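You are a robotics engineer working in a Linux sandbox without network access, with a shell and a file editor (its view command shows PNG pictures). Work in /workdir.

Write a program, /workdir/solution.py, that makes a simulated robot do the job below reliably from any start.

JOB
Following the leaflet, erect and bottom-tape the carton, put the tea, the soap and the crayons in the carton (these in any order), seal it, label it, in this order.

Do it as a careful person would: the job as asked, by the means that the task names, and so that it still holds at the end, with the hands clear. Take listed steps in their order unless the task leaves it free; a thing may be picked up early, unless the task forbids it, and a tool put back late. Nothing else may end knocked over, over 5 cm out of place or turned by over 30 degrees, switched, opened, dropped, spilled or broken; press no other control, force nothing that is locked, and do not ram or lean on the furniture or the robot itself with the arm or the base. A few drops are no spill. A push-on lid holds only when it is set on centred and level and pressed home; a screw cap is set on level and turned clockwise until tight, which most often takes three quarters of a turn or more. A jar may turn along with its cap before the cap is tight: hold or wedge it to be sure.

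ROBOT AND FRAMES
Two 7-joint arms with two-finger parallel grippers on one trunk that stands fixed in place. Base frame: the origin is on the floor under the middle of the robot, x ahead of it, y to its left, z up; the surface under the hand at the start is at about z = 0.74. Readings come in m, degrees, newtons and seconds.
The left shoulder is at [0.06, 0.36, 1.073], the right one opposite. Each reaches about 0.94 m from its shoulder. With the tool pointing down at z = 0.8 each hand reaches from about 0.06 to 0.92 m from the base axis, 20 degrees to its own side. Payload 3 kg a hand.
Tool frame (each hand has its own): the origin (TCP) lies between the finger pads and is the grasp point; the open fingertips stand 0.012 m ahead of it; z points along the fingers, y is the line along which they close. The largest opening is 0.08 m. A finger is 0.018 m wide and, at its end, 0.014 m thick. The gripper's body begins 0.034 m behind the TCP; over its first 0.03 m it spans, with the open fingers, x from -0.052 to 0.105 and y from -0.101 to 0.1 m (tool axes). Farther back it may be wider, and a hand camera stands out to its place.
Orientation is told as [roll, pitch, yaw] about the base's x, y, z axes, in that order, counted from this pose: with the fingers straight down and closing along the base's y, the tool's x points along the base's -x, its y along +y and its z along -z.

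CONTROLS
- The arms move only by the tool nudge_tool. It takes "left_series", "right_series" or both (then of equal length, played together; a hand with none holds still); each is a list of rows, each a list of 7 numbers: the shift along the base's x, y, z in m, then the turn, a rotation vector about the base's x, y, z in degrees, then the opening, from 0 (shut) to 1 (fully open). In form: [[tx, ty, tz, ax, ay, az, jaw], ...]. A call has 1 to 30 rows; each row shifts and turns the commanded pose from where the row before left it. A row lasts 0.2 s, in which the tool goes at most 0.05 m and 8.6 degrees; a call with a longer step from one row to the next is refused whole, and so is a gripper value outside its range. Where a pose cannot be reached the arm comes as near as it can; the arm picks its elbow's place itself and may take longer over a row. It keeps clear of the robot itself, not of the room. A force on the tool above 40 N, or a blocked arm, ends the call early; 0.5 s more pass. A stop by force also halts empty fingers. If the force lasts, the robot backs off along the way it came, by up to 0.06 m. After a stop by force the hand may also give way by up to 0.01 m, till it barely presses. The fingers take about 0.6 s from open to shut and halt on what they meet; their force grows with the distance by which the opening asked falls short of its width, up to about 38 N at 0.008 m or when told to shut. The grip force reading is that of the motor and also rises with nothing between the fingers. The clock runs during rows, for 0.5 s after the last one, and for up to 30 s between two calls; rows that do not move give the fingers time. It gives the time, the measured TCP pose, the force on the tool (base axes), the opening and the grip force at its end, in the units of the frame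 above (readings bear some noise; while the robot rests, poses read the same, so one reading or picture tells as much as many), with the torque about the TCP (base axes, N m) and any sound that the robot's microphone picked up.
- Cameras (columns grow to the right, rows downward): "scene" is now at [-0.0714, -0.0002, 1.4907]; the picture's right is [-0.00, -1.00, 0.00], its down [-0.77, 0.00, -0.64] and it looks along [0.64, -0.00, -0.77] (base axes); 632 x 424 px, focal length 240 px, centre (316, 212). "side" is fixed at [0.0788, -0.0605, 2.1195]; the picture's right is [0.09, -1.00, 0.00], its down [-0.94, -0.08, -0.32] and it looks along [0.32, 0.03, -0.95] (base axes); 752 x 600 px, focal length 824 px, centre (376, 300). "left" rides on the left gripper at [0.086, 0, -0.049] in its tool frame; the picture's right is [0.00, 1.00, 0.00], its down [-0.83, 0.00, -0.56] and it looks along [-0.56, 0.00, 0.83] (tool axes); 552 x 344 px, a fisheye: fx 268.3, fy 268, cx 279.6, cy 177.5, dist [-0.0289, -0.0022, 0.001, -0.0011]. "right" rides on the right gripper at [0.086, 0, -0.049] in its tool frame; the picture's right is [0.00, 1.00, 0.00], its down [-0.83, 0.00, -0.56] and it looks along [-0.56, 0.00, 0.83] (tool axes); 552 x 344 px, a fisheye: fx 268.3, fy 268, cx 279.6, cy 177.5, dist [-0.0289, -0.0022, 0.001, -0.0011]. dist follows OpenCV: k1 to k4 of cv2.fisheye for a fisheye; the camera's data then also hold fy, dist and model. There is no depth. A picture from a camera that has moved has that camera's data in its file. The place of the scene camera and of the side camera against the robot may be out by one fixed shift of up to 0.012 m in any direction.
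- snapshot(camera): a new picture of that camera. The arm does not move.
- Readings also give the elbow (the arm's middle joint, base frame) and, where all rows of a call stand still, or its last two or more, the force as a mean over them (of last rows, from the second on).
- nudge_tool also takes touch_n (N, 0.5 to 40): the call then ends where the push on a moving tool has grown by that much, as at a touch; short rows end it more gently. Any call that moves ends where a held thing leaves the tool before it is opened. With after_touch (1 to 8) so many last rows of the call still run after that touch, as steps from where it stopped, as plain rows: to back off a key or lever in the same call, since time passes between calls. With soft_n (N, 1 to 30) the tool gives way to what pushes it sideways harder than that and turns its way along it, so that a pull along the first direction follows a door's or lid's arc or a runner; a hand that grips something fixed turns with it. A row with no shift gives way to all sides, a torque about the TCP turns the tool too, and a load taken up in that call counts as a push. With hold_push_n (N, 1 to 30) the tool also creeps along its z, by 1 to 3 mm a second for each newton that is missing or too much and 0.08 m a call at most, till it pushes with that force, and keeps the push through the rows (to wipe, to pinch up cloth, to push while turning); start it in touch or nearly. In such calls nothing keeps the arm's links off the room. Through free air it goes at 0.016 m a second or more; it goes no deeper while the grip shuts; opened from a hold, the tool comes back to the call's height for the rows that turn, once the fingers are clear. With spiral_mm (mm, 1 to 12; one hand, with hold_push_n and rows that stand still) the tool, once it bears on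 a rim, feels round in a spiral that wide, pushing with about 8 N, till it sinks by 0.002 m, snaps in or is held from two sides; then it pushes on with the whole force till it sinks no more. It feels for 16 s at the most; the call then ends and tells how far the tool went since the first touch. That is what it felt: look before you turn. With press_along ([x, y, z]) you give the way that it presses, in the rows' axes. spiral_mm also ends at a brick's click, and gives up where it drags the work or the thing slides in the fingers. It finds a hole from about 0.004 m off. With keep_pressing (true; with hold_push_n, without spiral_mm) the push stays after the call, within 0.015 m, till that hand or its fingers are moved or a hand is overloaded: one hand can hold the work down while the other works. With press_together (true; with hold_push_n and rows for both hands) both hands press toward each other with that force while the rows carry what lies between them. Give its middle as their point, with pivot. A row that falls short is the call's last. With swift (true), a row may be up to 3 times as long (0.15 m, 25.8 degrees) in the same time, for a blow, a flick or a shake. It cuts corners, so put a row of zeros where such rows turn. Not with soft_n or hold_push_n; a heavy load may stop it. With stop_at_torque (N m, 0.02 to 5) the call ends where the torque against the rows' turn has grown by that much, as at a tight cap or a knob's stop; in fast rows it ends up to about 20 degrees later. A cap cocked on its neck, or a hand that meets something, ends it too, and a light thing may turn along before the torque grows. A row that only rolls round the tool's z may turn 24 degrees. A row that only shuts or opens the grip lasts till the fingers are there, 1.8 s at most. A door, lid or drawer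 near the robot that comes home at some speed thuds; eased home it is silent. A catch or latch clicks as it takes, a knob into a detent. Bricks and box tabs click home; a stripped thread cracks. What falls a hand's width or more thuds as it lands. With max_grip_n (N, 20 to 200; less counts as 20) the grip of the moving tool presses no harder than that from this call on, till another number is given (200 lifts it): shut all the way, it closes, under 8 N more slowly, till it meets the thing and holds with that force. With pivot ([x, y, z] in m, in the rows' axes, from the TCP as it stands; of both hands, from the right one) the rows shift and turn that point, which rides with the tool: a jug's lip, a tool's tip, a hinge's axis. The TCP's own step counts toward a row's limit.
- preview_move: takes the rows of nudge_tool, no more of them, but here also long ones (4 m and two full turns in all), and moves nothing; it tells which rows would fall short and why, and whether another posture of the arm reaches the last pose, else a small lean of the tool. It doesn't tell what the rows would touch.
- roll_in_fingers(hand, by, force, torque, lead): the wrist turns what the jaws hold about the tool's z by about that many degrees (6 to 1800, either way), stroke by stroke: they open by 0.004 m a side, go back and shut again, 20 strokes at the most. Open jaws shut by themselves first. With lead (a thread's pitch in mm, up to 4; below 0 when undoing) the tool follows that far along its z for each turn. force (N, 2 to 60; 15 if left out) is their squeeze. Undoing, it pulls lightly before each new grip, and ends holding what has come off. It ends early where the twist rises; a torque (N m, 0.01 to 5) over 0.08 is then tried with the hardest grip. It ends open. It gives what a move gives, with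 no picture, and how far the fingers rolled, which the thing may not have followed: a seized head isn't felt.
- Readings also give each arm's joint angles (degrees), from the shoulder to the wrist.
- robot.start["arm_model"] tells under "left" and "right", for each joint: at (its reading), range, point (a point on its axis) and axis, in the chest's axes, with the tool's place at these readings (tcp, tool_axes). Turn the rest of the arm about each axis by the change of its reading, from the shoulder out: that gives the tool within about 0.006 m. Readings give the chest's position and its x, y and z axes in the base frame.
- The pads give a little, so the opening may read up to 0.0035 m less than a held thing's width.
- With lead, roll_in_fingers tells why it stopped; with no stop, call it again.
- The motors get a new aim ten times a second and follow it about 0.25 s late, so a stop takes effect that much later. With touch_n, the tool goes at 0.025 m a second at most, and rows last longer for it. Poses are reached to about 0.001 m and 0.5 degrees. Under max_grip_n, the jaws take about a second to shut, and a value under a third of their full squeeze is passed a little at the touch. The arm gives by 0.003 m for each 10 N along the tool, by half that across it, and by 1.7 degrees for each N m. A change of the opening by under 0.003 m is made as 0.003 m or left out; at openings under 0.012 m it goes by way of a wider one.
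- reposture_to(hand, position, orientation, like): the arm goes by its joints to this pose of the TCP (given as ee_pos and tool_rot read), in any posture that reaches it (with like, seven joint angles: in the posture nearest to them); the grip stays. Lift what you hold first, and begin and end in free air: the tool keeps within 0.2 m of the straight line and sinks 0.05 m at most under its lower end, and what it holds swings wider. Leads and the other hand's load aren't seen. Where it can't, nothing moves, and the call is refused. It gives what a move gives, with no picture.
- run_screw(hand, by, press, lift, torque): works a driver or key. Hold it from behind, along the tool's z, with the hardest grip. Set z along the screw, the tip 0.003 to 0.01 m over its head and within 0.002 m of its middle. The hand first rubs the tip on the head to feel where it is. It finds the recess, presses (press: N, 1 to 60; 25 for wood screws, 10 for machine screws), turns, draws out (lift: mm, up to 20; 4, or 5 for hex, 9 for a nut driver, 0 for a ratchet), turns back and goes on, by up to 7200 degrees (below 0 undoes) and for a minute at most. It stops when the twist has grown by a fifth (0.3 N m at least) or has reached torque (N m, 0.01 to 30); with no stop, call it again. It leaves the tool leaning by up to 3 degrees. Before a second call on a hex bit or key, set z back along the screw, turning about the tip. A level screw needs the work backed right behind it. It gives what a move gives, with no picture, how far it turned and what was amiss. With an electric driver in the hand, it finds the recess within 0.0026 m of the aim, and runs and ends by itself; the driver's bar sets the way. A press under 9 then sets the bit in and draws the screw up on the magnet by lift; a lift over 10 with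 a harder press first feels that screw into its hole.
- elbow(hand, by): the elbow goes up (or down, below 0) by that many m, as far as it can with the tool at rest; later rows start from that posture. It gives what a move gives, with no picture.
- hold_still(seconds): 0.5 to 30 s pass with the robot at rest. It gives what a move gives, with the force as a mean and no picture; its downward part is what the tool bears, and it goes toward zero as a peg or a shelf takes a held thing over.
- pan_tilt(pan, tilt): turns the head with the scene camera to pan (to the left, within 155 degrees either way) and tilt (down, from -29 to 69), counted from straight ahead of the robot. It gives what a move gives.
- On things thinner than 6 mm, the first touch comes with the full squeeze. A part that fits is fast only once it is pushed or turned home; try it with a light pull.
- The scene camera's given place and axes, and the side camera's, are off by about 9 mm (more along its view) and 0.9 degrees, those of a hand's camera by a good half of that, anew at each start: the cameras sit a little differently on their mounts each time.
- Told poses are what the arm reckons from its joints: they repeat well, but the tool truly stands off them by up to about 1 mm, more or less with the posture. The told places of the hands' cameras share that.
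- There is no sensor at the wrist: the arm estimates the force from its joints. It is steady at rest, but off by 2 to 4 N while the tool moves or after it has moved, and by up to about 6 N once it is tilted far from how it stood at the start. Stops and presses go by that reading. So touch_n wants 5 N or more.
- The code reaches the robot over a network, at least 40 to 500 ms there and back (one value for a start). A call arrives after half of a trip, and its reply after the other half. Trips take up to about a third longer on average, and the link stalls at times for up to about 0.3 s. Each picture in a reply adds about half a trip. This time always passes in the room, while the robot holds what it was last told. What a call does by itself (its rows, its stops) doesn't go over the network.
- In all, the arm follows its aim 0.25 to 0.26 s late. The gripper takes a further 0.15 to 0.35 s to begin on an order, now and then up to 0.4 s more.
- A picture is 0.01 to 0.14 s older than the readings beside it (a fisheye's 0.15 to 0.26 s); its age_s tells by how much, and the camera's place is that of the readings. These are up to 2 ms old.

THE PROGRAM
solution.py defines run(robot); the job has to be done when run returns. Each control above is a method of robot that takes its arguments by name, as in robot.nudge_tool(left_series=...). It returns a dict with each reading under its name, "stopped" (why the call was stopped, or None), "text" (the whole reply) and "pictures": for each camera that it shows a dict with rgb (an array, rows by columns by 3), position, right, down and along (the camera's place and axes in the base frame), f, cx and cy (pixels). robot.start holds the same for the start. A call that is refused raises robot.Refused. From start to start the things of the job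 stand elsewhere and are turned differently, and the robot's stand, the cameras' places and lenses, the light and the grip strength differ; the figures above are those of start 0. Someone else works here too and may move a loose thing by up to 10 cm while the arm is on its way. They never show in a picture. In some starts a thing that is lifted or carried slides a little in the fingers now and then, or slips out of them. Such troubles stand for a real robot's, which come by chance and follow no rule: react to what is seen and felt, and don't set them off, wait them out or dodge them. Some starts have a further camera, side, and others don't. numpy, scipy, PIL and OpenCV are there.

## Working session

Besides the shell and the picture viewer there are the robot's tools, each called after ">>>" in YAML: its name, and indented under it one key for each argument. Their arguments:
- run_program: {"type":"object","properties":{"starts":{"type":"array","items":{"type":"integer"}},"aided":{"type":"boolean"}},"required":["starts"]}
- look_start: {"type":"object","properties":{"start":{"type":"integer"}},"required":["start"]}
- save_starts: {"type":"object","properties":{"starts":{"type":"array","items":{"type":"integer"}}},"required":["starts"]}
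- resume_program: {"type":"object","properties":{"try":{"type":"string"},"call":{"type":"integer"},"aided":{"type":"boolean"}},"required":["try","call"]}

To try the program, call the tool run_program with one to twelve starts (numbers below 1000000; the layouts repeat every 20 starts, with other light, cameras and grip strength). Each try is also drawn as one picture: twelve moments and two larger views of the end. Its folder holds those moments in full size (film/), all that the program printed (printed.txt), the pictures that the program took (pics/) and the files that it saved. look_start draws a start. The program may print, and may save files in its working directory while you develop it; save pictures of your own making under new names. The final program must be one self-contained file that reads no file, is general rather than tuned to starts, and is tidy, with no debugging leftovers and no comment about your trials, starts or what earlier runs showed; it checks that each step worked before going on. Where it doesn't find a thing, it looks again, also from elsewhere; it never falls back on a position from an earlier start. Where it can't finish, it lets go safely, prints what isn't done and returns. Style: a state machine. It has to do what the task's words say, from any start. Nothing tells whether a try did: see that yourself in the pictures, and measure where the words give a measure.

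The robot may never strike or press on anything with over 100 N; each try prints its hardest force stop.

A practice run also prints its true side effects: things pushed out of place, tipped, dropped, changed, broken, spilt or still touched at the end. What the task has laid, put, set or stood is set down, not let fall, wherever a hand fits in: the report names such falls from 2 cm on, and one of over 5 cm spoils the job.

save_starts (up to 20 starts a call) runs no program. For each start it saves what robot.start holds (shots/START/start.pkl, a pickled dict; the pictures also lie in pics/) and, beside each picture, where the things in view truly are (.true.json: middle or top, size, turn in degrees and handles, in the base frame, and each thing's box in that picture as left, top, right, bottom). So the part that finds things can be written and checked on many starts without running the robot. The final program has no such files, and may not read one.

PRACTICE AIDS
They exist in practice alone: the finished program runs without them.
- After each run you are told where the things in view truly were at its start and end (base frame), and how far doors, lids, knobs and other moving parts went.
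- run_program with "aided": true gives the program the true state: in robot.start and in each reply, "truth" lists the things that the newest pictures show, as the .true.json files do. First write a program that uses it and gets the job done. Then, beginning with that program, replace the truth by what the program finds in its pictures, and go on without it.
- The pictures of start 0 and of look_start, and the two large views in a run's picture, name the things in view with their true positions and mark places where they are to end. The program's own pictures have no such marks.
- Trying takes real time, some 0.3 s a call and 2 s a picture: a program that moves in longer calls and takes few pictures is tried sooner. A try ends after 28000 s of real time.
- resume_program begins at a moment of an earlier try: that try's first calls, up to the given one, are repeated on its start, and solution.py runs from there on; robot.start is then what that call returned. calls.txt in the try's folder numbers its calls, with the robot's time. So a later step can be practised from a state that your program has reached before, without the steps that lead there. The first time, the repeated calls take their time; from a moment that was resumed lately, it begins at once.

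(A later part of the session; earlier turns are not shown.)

>>> run_program:
  starts: [60,61,62,63,65,66,68,71,72,75,77,79]
  aided: true

```text
start 60: the program ran to its end; ended at 1199 s after 618 calls; force stops 0; side effects: none; picture: runs/073_start60/film.png
truly, at the start (base frame, m): carton middle [0.469, 0.192, 0.742], turned -102.0 degrees; tea middle [0.581, -0.371, 0.77], turned 52.0 degrees; carton inside top [0.425, 0.201, 0.813], turned -102.0 degrees; soap middle [0.509, -0.199, 0.757], turned 20.0 degrees; crayons middle [0.409, -0.327, 0.754], turned -161.0 degrees; return waybill middle [0.69, -0.245, 0.815], turned -68.0 degrees; label feeder middle [0.714, -0.235, 0.777], turned -68.0 degrees; red tape gun middle [0.544, 0.414, 0.769], turned 2.0 degrees; carton left top flap middle [0.556, 0.205, 0.748], turned to 0.0 degrees (shut 90.0, open 0.0); leaflet middle [0.843, 0.19, 0.873], turned -89.0 degrees; carton front top flap middle [0.553, 0.174, 0.742], turned to 0.0 degrees (shut 90.0, open 0.0); carton left wall middle [0.475, 0.222, 0.748], turned to 2.0 degrees (shut 90.0, open 0.0); carton left bottom flap middle [0.394, 0.238, 0.748], turned to 0.0 degrees (shut 90.0, open 0.0); carton front bottom flap middle [0.384, 0.21, 0.742], turned to 0.0 degrees (shut 90.0, open 0.0); carton right top flap middle [0.515, 0.009, 0.744], turned to -0.0 degrees (shut 90.0, open 0.0); carton back top flap middle [0.525, 0.038, 0.751], turned to 0.0 degrees (shut 90.0, open 0.0)
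truly, at the end (base frame, m): carton middle [0.48, 0.03, 0.792], turned 1.0 degrees; tea middle [0.433, -0.041, 0.777], turned -90.0 degrees; carton inside top [0.481, -0.042, 0.748], turned 1.0 degrees; soap middle [0.524, -0.039, 0.764], turned -89.0 degrees; crayons middle [0.527, -0.041, 0.795], turned 91.0 degrees; return waybill middle [0.481, -0.005, 0.845], turned 91.0 degrees; carton back top flap middle [0.488, -0.078, 0.843], turned to 90.2 degrees (shut 90.0, open 0.0); carton left top flap middle [0.418, -0.041, 0.839], turned to 89.9 degrees (shut 90.0, open 0.0); carton back wall middle [0.489, -0.113, 0.792], turned to 92.7 degrees (shut 90.0, open 0.0); carton right top flap middle [0.551, -0.042, 0.839], turned to 89.9 degrees (shut 90.0, open 0.0); red tape gun middle [0.549, 0.418, 0.769], turned 1.0 degrees; carton front top flap middle [0.481, -0.005, 0.843], turned to 90.2 degrees (shut 90.0, open 0.0)
truly, parts that move: carton left top flap turns from 90 (shut) to 0 (open) degrees: 0 at the start, -1.3 to 109.7 on the way, 89.9 at the end; carton front top flap turns from 90 (shut) to 0 (open) degrees: 0 at the start, -115.3 to 90.9 on the way, 90.2 at the end; carton left wall turns from 90 (shut) to 0 (open) degrees: 2 at the start, 2 to 135 on the way, 87.3 at the end; carton left bottom flap turns from 90 (shut) to 0 (open) degrees: 0 at the start, 0 to 108.7 on the way, 89.7 at the end; carton front bottom flap turns from 90 (shut) to 0 (open) degrees: 0 at the start, -78.8 to 90.9 on the way, 90 at the end; carton right top flap turns from 90 (shut) to 0 (open) degrees: -0 at the start, -0 to 107.4 on the way, 89.9 at the end; carton back top flap turns from 90 (shut) to 0 (open) degrees: 0 at the start, -116.7 to 90.3 on the way,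 90.2 at the end; carton right wall turns from 90 (shut) to 0 (open) degrees: 2 at the start, 2 to 135 on the way, 87.3 at the end
pack: stopped in row 4 (right hand): the held thing left the tool; the commanded pose is now the measured one
The carton is packed, sealed and labelled.

start 61: the program ran to its end; ended at 1421 s after 651 calls; force stops 1, the hardest at 40 N; side effects: none; picture: runs/073_start61/film.png
truly, at the start (base frame, m): tea middle [0.42, -0.2, 0.77], turned -17.0 degrees; carton inside top [0.413, 0.143, 0.813], turned -105.0 degrees; soap middle [0.334, -0.179, 0.757], turned 11.0 degrees; crayons middle [0.365, -0.383, 0.754], turned 88.0 degrees; return waybill middle [0.541, -0.24, 0.815], turned -119.0 degrees; label feeder middle [0.564, -0.253, 0.777], turned -119.0 degrees; carton left top flap middle [0.544, 0.139, 0.748], turned to 0.0 degrees (shut 90.0, open 0.0); carton left wall middle [0.464, 0.16, 0.748], turned to 2.0 degrees (shut 90.0, open 0.0); carton front top flap middle [0.54, 0.109, 0.742], turned to 0.0 degrees (shut 90.0, open 0.0); red tape gun middle [0.485, 0.408, 0.769], turned 4.0 degrees; carton left bottom flap middle [0.385, 0.182, 0.748], turned to 0.0 degrees (shut 90.0, open 0.0); carton front bottom flap middle [0.373, 0.154, 0.742], turned to 0.0 degrees (shut 90.0, open 0.0); leaflet middle [0.765, 0.065, 0.873], turned -88.0 degrees; carton back top flap middle [0.504, -0.026, 0.751], turned to 0.0 degrees (shut 90.0, open 0.0); carton back wall middle [0.42, -0.004, 0.751], turned to 178.0 degrees (shut 90.0, open 0.0); carton back bottom flap middle [0.337, 0.019, 0.751], turned to 0.0 degrees (shut 90.0, open 0.0)
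truly, at the end (base frame, m): carton middle [0.405, 0.15, 0.792], turned 1.0 degrees; tea middle [0.357, 0.08, 0.777], turned 90.0 degrees; carton inside top [0.406, 0.079, 0.748], turned 1.0 degrees; soap middle [0.45, 0.081, 0.764], turned -88.0 degrees; crayons middle [0.451, 0.081, 0.795], turned -89.0 degrees; return waybill middle [0.407, 0.113, 0.845], turned 90.0 degrees; label feeder middle [0.564, -0.253, 0.777], turned -119.0 degrees; red tape gun middle [0.488, 0.411, 0.769], turned 3.0 degrees
truly, parts that move: carton left top flap turns from 90 (shut) to 0 (open) degrees: 0 at the start, -1.3 to 110.9 on the way, 89.9 at the end; carton left wall turns from 90 (shut) to 0 (open) degrees: 2 at the start, 2 to 135 on the way, 87.2 at the end; carton front top flap turns from 90 (shut) to 0 (open) degrees: 0 at the start, -115 to 90.9 on the way, 90.2 at the end; carton left bottom flap turns from 90 (shut) to 0 (open) degrees: 0 at the start, 0 to 112.4 on the way, 89.7 at the end; carton front bottom flap turns from 90 (shut) to 0 (open) degrees: 0 at the start, -79.3 to 91 on the way, 90 at the end; carton back top flap turns from 90 (shut) to 0 (open) degrees: 0 at the start, -116.2 to 90.3 on the way, 90.2 at the end; carton back wall turns from 90 (shut) to 0 (open) degrees: 178 at the start, 45 to 178 on the way, 92.8 at the end; carton back bottom flap turns from 90 (shut) to 0 (open) degrees: 0 at the start, -80.3 to 90.5 on the way, 90 at the end
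stick_label: stopped in row 15 (left hand): the force on the tool passed its limit at 40 N (the readings are from after the stop); the commanded pose is now the measured one
Not done: tape the top

start 62: the program ran to its end; ended at 1241 s after 640 calls; force stops 0; side effects: none; picture: runs/073_start62/film.png
truly, at the start (base frame, m): tea middle [0.558, -0.021, 0.77], turned -33.0 degrees; carton inside top [0.51, 0.291, 0.813], turned -132.0 degrees; soap middle [0.382, -0.026, 0.757], turned -80.0 degrees; crayons middle [0.375, -0.27, 0.754], turned 69.0 degrees; return waybill middle [0.513, -0.205, 0.815], turned -69.0 degrees; label feeder middle [0.538, -0.195, 0.777], turned -69.0 degrees; carton right top flap middle [0.491, 0.08, 0.744], turned to -0.0 degrees (shut 90.0, open 0.0); carton back top flap middle [0.514, 0.1, 0.751], turned to 0.0 degrees (shut 90.0, open 0.0); carton left bottom flap middle [0.502, 0.339, 0.748], turned to 0.0 degrees (shut 90.0, open 0.0); carton front bottom flap middle [0.479, 0.319, 0.742], turned to 0.0 degrees (shut 90.0, open 0.0); red tape gun middle [0.596, 0.525, 0.769], turned 2.0 degrees; leaflet middle [0.793, 0.114, 0.873], turned -98.0 degrees; carton left wall middle [0.563, 0.284, 0.748], turned to 2.0 degrees (shut 90.0, open 0.0); carton right wall middle [0.429, 0.135, 0.744], turned to 2.0 degrees (shut 90.0, open 0.0); carton back wall middle [0.45, 0.157, 0.751], turned to 178.0 degrees (shut 90.0, open 0.0); carton left top flap middle [0.625, 0.229, 0.748], turned to 0.0 degrees (shut 90.0, open 0.0)
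truly, at the end (base frame, m): carton middle [0.469, 0.17, 0.792], turned -9.0 degrees; tea middle [0.409, 0.11, 0.777], turned 81.0 degrees; carton inside top [0.457, 0.1, 0.748], turned -9.0 degrees; soap middle [0.499, 0.096, 0.764], turned -99.0 degrees; crayons middle [0.502, 0.095, 0.795], turned -99.0 degrees; return waybill middle [0.463, 0.136, 0.845], turned 81.0 degrees; label feeder middle [0.538, -0.195, 0.777], turned -69.0 degrees; red tape gun middle [0.598, 0.534, 0.769], turned 2.0 degrees
truly, parts that move: carton right top flap turns from 90 (shut) to 0 (open) degrees: -0 at the start, -0 to 107.3 on the way, 89.9 at the end; carton back top flap turns from 90 (shut) to 0 (open) degrees: 0 at the start, -116.6 to 90.3 on the way, 90.2 at the end; carton left bottom flap turns from 90 (shut) to 0 (open) degrees: 0 at the start, 0 to 116.3 on the way, 89.7 at the end; carton front bottom flap turns from 90 (shut) to 0 (open) degrees: 0 at the start, -79.5 to 91.1 on the way, 90 at the end; carton left wall turns from 90 (shut) to 0 (open) degrees: 2 at the start, 2 to 135 on the way, 87.2 at the end; carton right wall turns from 90 (shut) to 0 (open) degrees: 2 at the start, 2 to 135 on the way, 87.2 at the end; carton back wall turns from 90 (shut) to 0 (open) degrees: 178 at the start, 45 to 178 on the way, 92.8 at the end; carton left top flap turns from 90 (shut) to 0 (open) degrees: 0 at the start, -0.7 to 109.6 on the way, 89.9 at the end
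Not done: tape the top

start 63: the program ran to its end; ended at 1417 s after 857 calls; force stops 3, the hardest at 43 N; side effects: none; picture: runs/073_start63/film.png
truly, at the start (base frame, m): tea middle [0.534, -0.035, 0.77], turned 101.0 degrees; carton inside top [0.445, 0.25, 0.813], turned -90.0 degrees; soap middle [0.355, -0.08, 0.757], turned -178.0 degrees; crayons middle [0.459, -0.301, 0.754], turned 99.0 degrees; return waybill middle [0.565, -0.19, 0.815], turned -90.0 degrees; label feeder middle [0.591, -0.19, 0.777], turned -90.0 degrees; carton right wall middle [0.49, 0.08, 0.744], turned to 2.0 degrees (shut 90.0, open 0.0); carton left top flap middle [0.572, 0.28, 0.748], turned to 0.0 degrees (shut 90.0, open 0.0); carton back top flap middle [0.576, 0.11, 0.751], turned to 0.0 degrees (shut 90.0, open 0.0); red tape gun middle [0.534, 0.504, 0.769], turned 10.0 degrees; carton back wall middle [0.49, 0.11, 0.751], turned to 178.0 degrees (shut 90.0, open 0.0); carton left wall middle [0.49, 0.28, 0.748], turned to 2.0 degrees (shut 90.0, open 0.0); carton front top flap middle [0.576, 0.25, 0.742], turned to 0.0 degrees (shut 90.0, open 0.0); carton right bottom flap middle [0.408, 0.08, 0.744], turned to -0.0 degrees (shut 90.0, open 0.0); carton back bottom flap middle [0.404, 0.11, 0.751], turned to 0.0 degrees (shut 90.0, open 0.0); carton left bottom flap middle [0.408, 0.28, 0.748], turned to 0.0 degrees (shut 90.0, open 0.0)
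truly, at the end (base frame, m): carton middle [0.467, 0.162, 0.792], turned -8.0 degrees; tea middle [0.411, 0.1, 0.777], turned -99.0 degrees; carton inside top [0.457, 0.091, 0.748], turned -8.0 degrees; soap middle [0.503, 0.089, 0.764], turned 84.0 degrees; crayons middle [0.505, 0.089, 0.795], turned 84.0 degrees; return waybill middle [0.565, -0.19, 0.815], turned -90.0 degrees; red tape gun middle [0.535, 0.509, 0.769], turned -1.0 degrees; label feeder middle [0.591, -0.19, 0.777], turned -90.0 degrees
truly, parts that move: carton right wall turns from 90 (shut) to 0 (open) degrees: 2 at the start, 2 to 135 on the way, 87.3 at the end; carton left top flap turns from 90 (shut) to 0 (open) degrees: 0 at the start, -0.9 to 109.3 on the way, 89.9 at the end; carton back top flap turns from 90 (shut) to 0 (open) degrees: 0 at the start, -116.2 to 90.3 on the way, 90.3 at the end; carton back wall turns from 90 (shut) to 0 (open) degrees: 178 at the start, 45 to 178 on the way, 92.7 at the end; carton left wall turns from 90 (shut) to 0 (open) degrees: 2 at the start, 2 to 135 on the way, 87.3 at the end; carton front top flap turns from 90 (shut) to 0 (open) degrees: 0 at the start, -117.1 to 90.9 on the way, 90 at the end; carton right bottom flap turns from 90 (shut) to 0 (open) degrees: -0 at the start, -0 to 110.4 on the way, 89.7 at the end; carton back bottom flap turns from 90 (shut) to 0 (open) degrees: 0 at the start, -80.5 to 90.3 on the way, 90 at the end
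fold_sides: stopped in row 1 (right hand): the force on the tool passed its limit at 40 N (the readings are from after the stop); the commanded pose is now the measured one
tape: stopped in row 6 (left hand): the force on the tool passed its limit at 41 N (the readings are from after the stop); the commanded pose is now the measured one
tape: stopped in row 2 (left hand): the force on the tool passed its limit at 43 N (the readings are from after the stop); the commanded pose is now the measured one
inspect: the carton cannot be measured
inspect: the carton cannot be measured
inspect: the carton cannot be measured
inspect: the carton cannot be measured
inspect: the carton cannot be measured
inspect: the carton cannot be measured
inspect: the carton cannot be measured
Not done: tape the top, label the carton

start 65: the program ran to its end; ended at 1519 s after 620 calls; force stops 0; side effects: none; picture: runs/073_start65/film.png
truly, at the start (base frame, m): tea middle [0.694, -0.08, 0.77], turned 84.0 degrees; carton inside top [0.527, 0.257, 0.813], turned -108.0 degrees; soap middle [0.446, -0.202, 0.757], turned -64.0 degrees; crayons middle [0.468, -0.385, 0.754], turned -136.0 degrees; return waybill middle [0.615, -0.24, 0.815], turned -90.0 degrees; carton left wall middle [0.579, 0.271, 0.748], turned to 2.0 degrees (shut 90.0, open 0.0); carton left bottom flap middle [0.5, 0.298, 0.748], turned to 0.0 degrees (shut 90.0, open 0.0); red tape gun middle [0.584, 0.454, 0.769], turned 10.0 degrees; carton front bottom flap middle [0.487, 0.27, 0.742], turned to 0.0 degrees (shut 90.0, open 0.0); carton left top flap middle [0.657, 0.245, 0.748], turned to 0.0 degrees (shut 90.0, open 0.0); carton front top flap middle [0.651, 0.216, 0.742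], turned to 0.0 degrees (shut 90.0, open 0.0); label feeder middle [0.641, -0.24, 0.777], turned -90.0 degrees; carton back wall middle [0.525, 0.11, 0.751], turned to 178.0 degrees (shut 90.0, open 0.0); carton back bottom flap middle [0.443, 0.137, 0.751], turned to 0.0 degrees (shut 90.0, open 0.0); carton back top flap middle [0.607, 0.083, 0.751], turned to 0.0 degrees (shut 90.0, open 0.0); carton right wall middle [0.515, 0.081, 0.744], turned to 2.0 degrees (shut 90.0, open 0.0)
truly, at the end (base frame, m): carton middle [0.518, 0.121, 0.792], turned -9.0 degrees; tea middle [0.457, 0.06, 0.777], turned -99.0 degrees; carton inside top [0.507, 0.051, 0.748], turned -9.0 degrees; soap middle [0.549, 0.047, 0.764], turned -98.0 degrees; crayons middle [0.552, 0.046, 0.795], turned 81.0 degrees; return waybill middle [0.513, 0.088, 0.845], turned 81.0 degrees; red tape gun middle [0.585, 0.461, 0.769], turned 9.0 degrees; label feeder middle [0.641, -0.24, 0.777], turned -90.0 degrees
truly, parts that move: carton left wall turns from 90 (shut) to 0 (open) degrees: 2 at the start, 2 to 135 on the way, 87.2 at the end; carton left bottom flap turns from 90 (shut) to 0 (open) degrees: 0 at the start, 0 to 112.5 on the way, 89.7 at the end; carton front bottom flap turns from 90 (shut) to 0 (open) degrees: 0 at the start, -78.5 to 91 on the way, 90 at the end; carton left top flap turns from 90 (shut) to 0 (open) degrees: 0 at the start, -1 to 109.5 on the way, 89.9 at the end; carton front top flap turns from 90 (shut) to 0 (open) degrees: 0 at the start, -115.1 to 90.9 on the way, 90.2 at the end; carton back wall turns from 90 (shut) to 0 (open) degrees: 178 at the start, 45 to 178 on the way, 92.8 at the end; carton back bottom flap turns from 90 (shut) to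 0 (open) degrees: 0 at the start, -80 to 90.3 on the way, 90 at the end; carton back top flap turns from 90 (shut) to 0 (open) degrees: 0 at the start, -115.9 to 90.3 on the way, 90.1 at the end
Not done: tape the top

start 66: the program ran to its end; ended at 988 s after 475 calls; force stops 0; side effects: none; picture: runs/073_start66/film.png
truly, at the start (base frame, m): tea middle [0.306, -0.112, 0.77], turned 101.0 degrees; carton inside top [0.393, 0.232, 0.813], turned -111.0 degrees; soap middle [0.299, -0.223, 0.757], turned -1.0 degrees; crayons middle [0.378, -0.338, 0.754], turned 12.0 degrees; return waybill middle [0.505, -0.139, 0.815], turned -93.0 degrees; label feeder middle [0.532, -0.14, 0.777], turned -93.0 degrees; carton left top flap middle [0.522, 0.214, 0.748], turned to 0.0 degrees (shut 90.0, open 0.0); carton left wall middle [0.446, 0.244, 0.748], turned to 2.0 degrees (shut 90.0, open 0.0); carton front top flap middle [0.515, 0.184, 0.742], turned to 0.0 degrees (shut 90.0, open 0.0); carton left bottom flap middle [0.369, 0.274, 0.748], turned to 0.0 degrees (shut 90.0, open 0.0); carton front bottom flap middle [0.354, 0.247, 0.742], turned to 0.0 degrees (shut 90.0, open 0.0); red tape gun middle [0.458, 0.442, 0.769], turned -1.0 degrees; carton back top flap middle [0.464, 0.054, 0.751], turned to 0.0 degrees (shut 90.0, open 0.0); carton back wall middle [0.384, 0.085, 0.751], turned to 178.0 degrees (shut 90.0, open 0.0); carton back bottom flap middle [0.303, 0.117, 0.751], turned to 0.0 degrees (shut 90.0, open 0.0); carton right top flap middle [0.449, 0.027, 0.744], turned to -0.0 degrees (shut 90.0, open 0.0)
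truly, at the end (base frame, m): carton middle [0.363, 0.284, 0.861], turned 150.0 degrees; tea middle [0.306, -0.112, 0.77], turned 101.0 degrees; carton inside top [0.328, 0.222, 0.906], turned 150.0 degrees; soap middle [0.299, -0.223, 0.757], turned -1.0 degrees; crayons middle [0.378, -0.338, 0.754], turned 12.0 degrees; return waybill middle [0.505, -0.139, 0.815], turned -93.0 degrees; red tape gun middle [0.462, 0.446, 0.769], turned -11.0 degrees; carton front bottom flap middle [0.345, 0.253, 0.912], turned to 90.2 degrees (shut 90.0, open 0.0); label feeder middle [0.532, -0.14, 0.777], turned -93.0 degrees
truly, parts that move: carton left top flap turns from 90 (shut) to 0 (open) degrees: 0 at the start, -0.9 to 1.2 on the way, 1.1 at the end; carton left wall turns from 90 (shut) to 0 (open) degrees: 2 at the start, 2 to 135 on the way, 87.2 at the end; carton front top flap turns from 90 (shut) to 0 (open) degrees: 0 at the start, 0 to 2.7 on the way, 1.3 at the end; carton left bottom flap turns from 90 (shut) to 0 (open) degrees: 0 at the start, 0 to 113 on the way, 89.9 at the end; carton front bottom flap turns from 90 (shut) to 0 (open) degrees: 0 at the start, -79.2 to 91 on the way, 90.2 at the end; carton back top flap turns from 90 (shut) to 0 (open) degrees: 0 at the start, -0.5 to 5.2 on the way, -0.4 at the end; carton back wall turns from 90 (shut) to 0 (open) degrees: 178 at the start, 45 to 178 on the way, 92.8 at the end; carton back bottom flap turns from 90 (shut) to 0 (open) degrees: 0 at the start, -81.5 to 90.6 on the way, 90.2 at the end
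return_gun: the left hand cannot reach its pose
turn_over: the right hand cannot reach its pose
turn_over: the right hand cannot reach its pose
turn_over: the right hand cannot reach its pose
turn_over: the right hand cannot reach its pose
turn_over: the right hand cannot reach its pose
turn_over: the right hand cannot reach its pose
turn_over: the right hand cannot reach its pose
turn_over: the right hand cannot reach its pose
Not done: pack the tea, pack the soap, pack the crayons, tape the top, label the carton

start 68: the program ran to its end; ended at 1119 s after 573 calls; force stops 0; side effects: none; picture: runs/073_start68/film.png
truly, at the start (base frame, m): carton middle [0.484, 0.354, 0.742], turned -3.0 degrees; tea middle [0.412, -0.183, 0.77], turned 117.0 degrees; carton inside top [0.482, 0.309, 0.813], turned -3.0 degrees; soap middle [0.493, 0.098, 0.757], turned -126.0 degrees; crayons middle [0.385, 0.07, 0.754], turned 18.0 degrees; return waybill middle [0.538, -0.064, 0.815], turned -108.0 degrees; carton left wall middle [0.454, 0.355, 0.748], turned to 2.0 degrees (shut 90.0, open 0.0); carton left top flap middle [0.458, 0.438, 0.748], turned to 0.0 degrees (shut 90.0, open 0.0); carton front top flap middle [0.488, 0.44, 0.742], turned to 0.0 degrees (shut 90.0, open 0.0); carton left bottom flap middle [0.45, 0.273, 0.748], turned to 0.0 degrees (shut 90.0, open 0.0); carton front bottom flap middle [0.48, 0.268, 0.742], turned to 0.0 degrees (shut 90.0, open 0.0); carton back wall middle [0.624, 0.347, 0.751], turned to 178.0 degrees (shut 90.0, open 0.0); label feeder middle [0.563, -0.072, 0.777], turned -108.0 degrees; carton back top flap middle [0.628, 0.433, 0.751], turned to 0.0 degrees (shut 90.0, open 0.0); carton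 back bottom flap middle [0.62, 0.261, 0.751], turned to 0.0 degrees (shut 90.0, open 0.0); red tape gun middle [0.569, 0.573, 0.769], turned 10.0 degrees
truly, at the end (base frame, m): carton middle [0.468, 0.281, 0.792], turned -8.0 degrees; tea middle [0.407, 0.22, 0.777], turned -99.0 degrees; carton inside top [0.458, 0.21, 0.748], turned -8.0 degrees; soap middle [0.5, 0.206, 0.764], turned -98.0 degrees; crayons middle [0.502, 0.206, 0.795], turned -98.0 degrees; return waybill middle [0.465, 0.24, 0.845], turned 82.0 degrees; red tape gun middle [0.57, 0.577, 0.769], turned 10.0 degrees
truly, parts that move: carton left wall turns from 90 (shut) to 0 (open) degrees: 2 at the start, 2 to 135 on the way, 87.7 at the end; carton left top flap turns from 90 (shut) to 0 (open) degrees: 0 at the start, -0.7 to 110.8 on the way, 89.9 at the end; carton front top flap turns from 90 (shut) to 0 (open) degrees: 0 at the start, -116.2 to 91 on the way, 90.2 at the end; carton left bottom flap turns from 90 (shut) to 0 (open) degrees: 0 at the start, 0 to 110 on the way, 89.7 at the end; carton front bottom flap turns from 90 (shut) to 0 (open) degrees: 0 at the start, -77.9 to 90.9 on the way, 90 at the end; carton back wall turns from 90 (shut) to 0 (open) degrees: 178 at the start, 45 to 178 on the way, 92.3 at the end; carton back top flap turns from 90 (shut) to 0 (open) degrees: 0 at the start, -116 to 90.3 on the way, 90.2 at the end; carton back bottom flap turns from 90 (shut) to 0 (open) degrees: 0 at the start, -78.4 to 90.4 on the way, 90 at the end
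The carton is packed, sealed and labelled.

start 71: the program ran to its end; ended at 1398 s after 685 calls; force stops 0; side effects: none; picture: runs/073_start71/film.png
truly, at the start (base frame, m): tea middle [0.57, 0.043, 0.77], turned 74.0 degrees; carton inside top [0.509, 0.436, 0.813], turned -124.0 degrees; soap middle [0.445, -0.042, 0.757], turned -42.0 degrees; crayons middle [0.564, -0.207, 0.754], turned -105.0 degrees; return waybill middle [0.586, -0.089, 0.815], turned -92.0 degrees; label feeder middle [0.613, -0.089, 0.777], turned -92.0 degrees; carton left bottom flap middle [0.494, 0.482, 0.748], turned to 0.0 degrees (shut 90.0, open 0.0); carton left wall middle [0.563, 0.436, 0.748], turned to 2.0 degrees (shut 90.0, open 0.0); carton front bottom flap middle [0.474, 0.46, 0.742], turned to 0.0 degrees (shut 90.0, open 0.0); carton left top flap middle [0.631, 0.39, 0.748], turned to 0.0 degrees (shut 90.0, open 0.0); red tape gun middle [0.583, 0.619, 0.769], turned -3.0 degrees; carton back bottom flap middle [0.396, 0.344, 0.751], turned to 0.0 degrees (shut 90.0, open 0.0); carton front top flap middle [0.617, 0.363, 0.742], turned to 0.0 degrees (shut 90.0, open 0.0); carton back wall middle [0.467, 0.295, 0.751], turned to 178.0 degrees (shut 90.0, open 0.0); carton right bottom flap middle [0.382, 0.317, 0.744], turned to -0.0 degrees (shut 90.0, open 0.0); carton right wall middle [0.45, 0.27, 0.744], turned to 2.0 degrees (shut 90.0, open 0.0)
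truly, at the end (base frame, m): carton middle [0.468, 0.231, 0.792], turned -9.0 degrees; tea middle [0.408, 0.169, 0.777], turned -99.0 degrees; carton inside top [0.457, 0.16, 0.748], turned -9.0 degrees; soap middle [0.497, 0.156, 0.764], turned -99.0 degrees; crayons middle [0.502, 0.154, 0.795], turned -99.0 degrees; return waybill middle [0.463, 0.194, 0.845], turned 82.0 degrees; red tape gun middle [0.586, 0.628, 0.769], turned -3.0 degrees
truly, parts that move: carton left bottom flap turns from 90 (shut) to 0 (open) degrees: 0 at the start, 0 to 114 on the way, 89.7 at the end; carton left wall turns from 90 (shut) to 0 (open) degrees: 2 at the start, 2 to 135 on the way, 87.2 at the end; carton front bottom flap turns from 90 (shut) to 0 (open) degrees: 0 at the start, -75.5 to 91 on the way, 90 at the end; carton left top flap turns from 90 (shut) to 0 (open) degrees: 0 at the start, -0.7 to 108.3 on the way, 89.9 at the end; carton back bottom flap turns from 90 (shut) to 0 (open) degrees: 0 at the start, -81.9 to 90.3 on the way, 90 at the end; carton front top flap turns from 90 (shut) to 0 (open) degrees: 0 at the start, -117.9 to 90.9 on the way, 90.2 at the end; carton back wall turns from 90 (shut) to 0 (open) degrees: 178 at the start, 45 to 178 on the way, 92.8 at the end; carton right bottom flap turns from 90 (shut) to 0 (open) degrees: -0 at the start, -0 to 106.9 on the way, 89.7 at the end
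make_room: the tea has been moved
Not done: tape the top

start 72: the program ran to its end; ended at 1359 s after 693 calls; force stops 0; side effects: none; picture: runs/073_start72/film.png
truly, at the start (base frame, m): tea middle [0.657, -0.116, 0.77], turned 36.0 degrees; carton inside top [0.545, 0.2, 0.813], turned -90.0 degrees; soap middle [0.569, -0.256, 0.757], turned 23.0 degrees; crayons middle [0.522, -0.099, 0.754], turned -78.0 degrees; return waybill middle [0.665, -0.24, 0.815], turned -90.0 degrees; label feeder middle [0.691, -0.24, 0.777], turned -90.0 degrees; carton left bottom flap middle [0.507, 0.23, 0.748], turned to 0.0 degrees (shut 90.0, open 0.0); carton front bottom flap middle [0.504, 0.2, 0.742], turned to 0.0 degrees (shut 90.0, open 0.0); carton left wall middle [0.59, 0.23, 0.748], turned to 2.0 degrees (shut 90.0, open 0.0); carton back bottom flap middle [0.504, 0.06, 0.751], turned to 0.0 degrees (shut 90.0, open 0.0); carton left top flap middle [0.672, 0.23, 0.748], turned to 0.0 degrees (shut 90.0, open 0.0); carton back wall middle [0.59, 0.06, 0.751], turned to 178.0 degrees (shut 90.0, open 0.0); carton front top flap middle [0.676, 0.2, 0.742], turned to 0.0 degrees (shut 90.0, open 0.0); carton right bottom flap middle [0.508, 0.03, 0.744], turned to -0.0 degrees (shut 90.0, open 0.0); carton right top flap middle [0.672, 0.03, 0.744], turned to -0.0 degrees (shut 90.0, open 0.0); carton right wall middle [0.59, 0.03, 0.744], turned to 2.0 degrees (shut 90.0, open 0.0)
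truly, at the end (base frame, m): carton middle [0.547, 0.091, 0.792], turned 1.0 degrees; tea middle [0.499, 0.022, 0.777], turned 90.0 degrees; carton inside top [0.548, 0.02, 0.748], turned 1.0 degrees; soap middle [0.589, 0.021, 0.764], turned -90.0 degrees; crayons middle [0.594, 0.022, 0.795], turned -89.0 degrees; return waybill middle [0.545, 0.055, 0.845], turned 91.0 degrees
truly, parts that move: carton left bottom flap turns from 90 (shut) to 0 (open) degrees: 0 at the start, 0 to 110.1 on the way, 89.7 at the end; carton front bottom flap turns from 90 (shut) to 0 (open) degrees: 0 at the start, -78.8 to 90.9 on the way, 90 at the end; carton left wall turns from 90 (shut) to 0 (open) degrees: 2 at the start, 2 to 135 on the way, 87.2 at the end; carton back bottom flap turns from 90 (shut) to 0 (open) degrees: 0 at the start, -79.4 to 90.3 on the way, 90 at the end; carton left top flap turns from 90 (shut) to 0 (open) degrees: 0 at the start, -0.9 to 109.8 on the way, 89.9 at the end; carton back wall turns from 90 (shut) to 0 (open) degrees: 178 at the start, 45 to 178 on the way, 92.8 at the end; carton front top flap turns from 90 (shut) to 0 (open) degrees: 0 at the start, -116.5 to 90.9 on the way, 90.2 at the end; carton right bottom flap turns from 90 (shut) to 0 (open) degrees: -0 at the start, -0 to 108.1 on the way, 89.7 at the end
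pack: the tea is not between the fingers
Not done: tape the top

start 75: the program ran to its end; ended at 1348 s after 680 calls; force stops 0; side effects: crayons was let fall 4 cm into its place; picture: runs/073_start75/film.png
truly, at the start (base frame, m): tea middle [0.499, -0.058, 0.77], turned 86.0 degrees; carton inside top [0.496, 0.282, 0.813], turned -141.0 degrees; soap middle [0.364, -0.069, 0.757], turned -91.0 degrees; crayons middle [0.354, -0.272, 0.754], turned -43.0 degrees; return waybill middle [0.583, -0.201, 0.815], turned -72.0 degrees; label feeder middle [0.608, -0.193, 0.777], turned -72.0 degrees; red tape gun middle [0.497, 0.483, 0.769], turned 12.0 degrees; carton left bottom flap middle [0.496, 0.33, 0.748], turned to 0.0 degrees (shut 90.0, open 0.0); carton front bottom flap middle [0.47, 0.314, 0.742], turned to 0.0 degrees (shut 90.0, open 0.0); carton left wall middle [0.548, 0.266, 0.748], turned to 2.0 degrees (shut 90.0, open 0.0); carton left top flap middle [0.6, 0.202, 0.748], turned to 0.0 degrees (shut 90.0, open 0.0); carton back top flap middle [0.47, 0.092, 0.751], turned to 0.0 degrees (shut 90.0, open 0.0); carton right top flap middle [0.444, 0.076, 0.744], turned to -0.0 degrees (shut 90.0, open 0.0); carton front top flap middle [0.579, 0.18, 0.742], turned to 0.0 degrees (shut 90.0, open 0.0); carton back bottom flap middle [0.361, 0.226, 0.751], turned to 0.0 degrees (shut 90.0, open 0.0); leaflet middle [0.808, 0.236, 0.873], turned -83.0 degrees
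truly, at the end (base frame, m): carton middle [0.486, 0.07, 0.792], turned -15.0 degrees; tea middle [0.419, 0.015, 0.777], turned -105.0 degrees; carton inside top [0.467, 0.0, 0.748], turned -15.0 degrees; soap middle [0.73, -0.3, 0.757], turned 0.0 degrees; crayons middle [0.51, -0.01, 0.761], turned -105.0 degrees; return waybill middle [0.476, 0.036, 0.845], turned 75.0 degrees; red tape gun middle [0.507, 0.495, 0.769], turned 10.0 degrees; carton back top flap middle [0.464, -0.036, 0.843], turned to 90.2 degrees (shut 90.0, open 0.0); label feeder middle [0.608, -0.193, 0.777], turned -72.0 degrees; carton back wall middle [0.454, -0.071, 0.792], turned to 92.8 degrees (shut 90.0, open 0.0); carton right top flap middle [0.534, -0.019, 0.839], turned to 89.9 degrees (shut 90.0, open 0.0)
truly, parts that move: carton left bottom flap turns from 90 (shut) to 0 (open) degrees: 0 at the start, 0 to 109.4 on the way, 89.7 at the end; carton front bottom flap turns from 90 (shut) to 0 (open) degrees: 0 at the start, -79 to 90.9 on the way, 90 at the end; carton left wall turns from 90 (shut) to 0 (open) degrees: 2 at the start, 2 to 135 on the way, 87.2 at the end; carton left top flap turns from 90 (shut) to 0 (open) degrees: 0 at the start, -1.3 to 111.3 on the way, 89.9 at the end; carton back top flap turns from 90 (shut) to 0 (open) degrees: 0 at the start, -116.8 to 90.4 on the way, 90.2 at the end; carton right top flap turns from 90 (shut) to 0 (open) degrees: -0 at the start, -0 to 106.8 on the way, 89.9 at the end; carton front top flap turns from 90 (shut) to 0 (open) degrees: 0 at the start, -116.8 to 91 on the way, 90.2 at the end; carton back bottom flap turns from 90 (shut) to 0 (open) degrees: 0 at the start, -80.2 to 90.5 on the way, 90 at the end
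Not done: tape the top

start 77: the program ran to its end; ended at 1456 s after 655 calls; force stops 1, the hardest at 52 N; side effects: none; picture: runs/073_start77/film.png
truly, at the start (base frame, m): carton middle [0.388, 0.231, 0.742], turned -99.0 degrees; tea middle [0.497, -0.058, 0.77], turned 77.0 degrees; carton inside top [0.344, 0.238, 0.813], turned -99.0 degrees; soap middle [0.341, -0.126, 0.757], turned 133.0 degrees; crayons middle [0.335, -0.311, 0.754], turned -4.0 degrees; return waybill middle [0.507, -0.213, 0.815], turned -102.0 degrees; label feeder middle [0.533, -0.219, 0.777], turned -102.0 degrees; carton left top flap middle [0.474, 0.248, 0.748], turned to 0.0 degrees (shut 90.0, open 0.0); leaflet middle [0.722, 0.163, 0.873], turned -96.0 degrees; carton front top flap middle [0.474, 0.218, 0.742], turned to 0.0 degrees (shut 90.0, open 0.0); carton left wall middle [0.393, 0.261, 0.748], turned to 2.0 degrees (shut 90.0, open 0.0); red tape gun middle [0.451, 0.509, 0.769], turned 3.0 degrees; carton left bottom flap middle [0.311, 0.273, 0.748], turned to 0.0 degrees (shut 90.0, open 0.0); carton back top flap middle [0.452, 0.08, 0.751], turned to 0.0 degrees (shut 90.0, open 0.0); carton front bottom flap middle [0.303, 0.244, 0.742], turned to 0.0 degrees (shut 90.0, open 0.0); carton back wall middle [0.367, 0.093, 0.751], turned to 178.0 degrees (shut 90.0, open 0.0)
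truly, at the end (base frame, m): carton middle [0.386, 0.141, 0.792], turned 1.0 degrees; tea middle [0.337, 0.07, 0.777], turned -89.0 degrees; carton inside top [0.388, 0.07, 0.748], turned 1.0 degrees; soap middle [0.431, 0.073, 0.764], turned 92.0 degrees; crayons middle [0.431, 0.073, 0.795], turned -89.0 degrees; return waybill middle [0.385, 0.105, 0.845], turned 91.0 degrees; red tape gun middle [0.463, 0.516, 0.769], turned 2.0 degrees; label feeder middle [0.533, -0.218, 0.777], turned -102.0 degrees
truly, parts that move: carton left top flap turns from 90 (shut) to 0 (open) degrees: 0 at the start, -0.9 to 109.7 on the way, 89.9 at the end; carton front top flap turns from 90 (shut) to 0 (open) degrees: 0 at the start, -116 to 90.9 on the way, 90.2 at the end; carton left wall turns from 90 (shut) to 0 (open) degrees: 2 at the start, 2 to 135 on the way, 87.2 at the end; carton left bottom flap turns from 90 (shut) to 0 (open) degrees: 0 at the start, 0 to 111.9 on the way, 89.7 at the end; carton back top flap turns from 90 (shut) to 0 (open) degrees: 0 at the start, -116.3 to 90.4 on the way, 90.2 at the end; carton front bottom flap turns from 90 (shut) to 0 (open) degrees: 0 at the start, -77.9 to 91 on the way, 90 at the end; carton back wall turns from 90 (shut) to 0 (open) degrees: 178 at the start, 45 to 178 on the way, 92.8 at the end; carton right top flap turns from 90 (shut) to 0 (open) degrees: -0 at the start, -0 to 107.9 on the way, 89.9 at the end
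Not done: tape the top

start 79: the program ran to its end; ended at 1719 s after 884 calls; force stops 3, the hardest at 50 N; side effects: crayons was let fall 4 cm into its place; picture: runs/073_start79/film.png
truly, at the start (base frame, m): tea middle [0.355, 0.012, 0.77], turned 58.0 degrees; carton inside top [0.413, 0.331, 0.813], turned -110.0 degrees; soap middle [0.573, -0.003, 0.757], turned 156.0 degrees; crayons middle [0.342, -0.205, 0.754], turned 17.0 degrees; return waybill middle [0.496, -0.146, 0.815], turned -108.0 degrees; carton left wall middle [0.465, 0.345, 0.748], turned to 2.0 degrees (shut 90.0, open 0.0); carton left top flap middle [0.543, 0.317, 0.748], turned to 0.0 degrees (shut 90.0, open 0.0); label feeder middle [0.521, -0.154, 0.777], turned -108.0 degrees; carton front top flap middle [0.537, 0.287, 0.742], turned to 0.0 degrees (shut 90.0, open 0.0); carton left bottom flap middle [0.388, 0.372, 0.748], turned to 0.0 degrees (shut 90.0, open 0.0); carton front bottom flap middle [0.374, 0.345, 0.742], turned to 0.0 degrees (shut 90.0, open 0.0); carton back wall middle [0.409, 0.184, 0.751], turned to 178.0 degrees (shut 90.0, open 0.0); carton back top flap middle [0.49, 0.156, 0.751], turned to 0.0 degrees (shut 90.0, open 0.0); carton right top flap middle [0.476, 0.129, 0.744], turned to -0.0 degrees (shut 90.0, open 0.0); carton back bottom flap middle [0.327, 0.213, 0.751], turned to 0.0 degrees (shut 90.0, open 0.0); carton right wall middle [0.398, 0.156, 0.744], turned to 2.0 degrees (shut 90.0, open 0.0)
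truly, at the end (base frame, m): carton middle [0.418, 0.221, 0.792], turned -9.0 degrees; tea middle [0.36, 0.162, 0.777], turned -100.0 degrees; carton inside top [0.407, 0.15, 0.748], turned -9.0 degrees; soap middle [0.573, -0.003, 0.757], turned 156.0 degrees; return waybill middle [0.413, 0.184, 0.845], turned 80.0 degrees; red tape gun middle [0.474, 0.637, 0.769], turned -2.0 degrees; label feeder middle [0.521, -0.154, 0.777], turned -108.0 degrees
truly, parts that move: carton left wall turns from 90 (shut) to 0 (open) degrees: 2 at the start, 2 to 135 on the way, 87.7 at the end; carton left top flap turns from 90 (shut) to 0 (open) degrees: 0 at the start, -1.3 to 109 on the way, 89.9 at the end; carton front top flap turns from 90 (shut) to 0 (open) degrees: 0 at the start, -115.9 to 91 on the way, 90.2 at the end; carton left bottom flap turns from 90 (shut) to 0 (open) degrees: 0 at the start, 0 to 110.4 on the way, 89.7 at the end; carton front bottom flap turns from 90 (shut) to 0 (open) degrees: 0 at the start, -77.6 to 90.9 on the way, 90 at the end; carton back wall turns from 90 (shut) to 0 (open) degrees: 178 at the start, 45 to 178 on the way, 92.3 at the end; carton back top flap turns from 90 (shut) to 0 (open) degrees: 0 at the start, -116 to 90.3 on the way, 90.2 at the end; carton right top flap turns from 90 (shut) to 0 (open) degrees: -0 at the start, -0 to 107.5 on the way, 89.9 at the end
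tape: stopped in row 9 (left hand): the force on the tool passed its limit at 47 N (the readings are from after the stop); the commanded pose is now the measured one
tape: the gun has slipped in the fingers
tape: stopped in row 9 (left hand): the force on the tool passed its limit at 48 N (the readings are from after the stop); the commanded pose is now the measured one
tape: stopped in row 9 (left hand): the force on the tool passed its limit at 50 N (the readings are from after the stop); the commanded pose is now the measured one
pack: the crayons has been moved
Not done: tape the top
```

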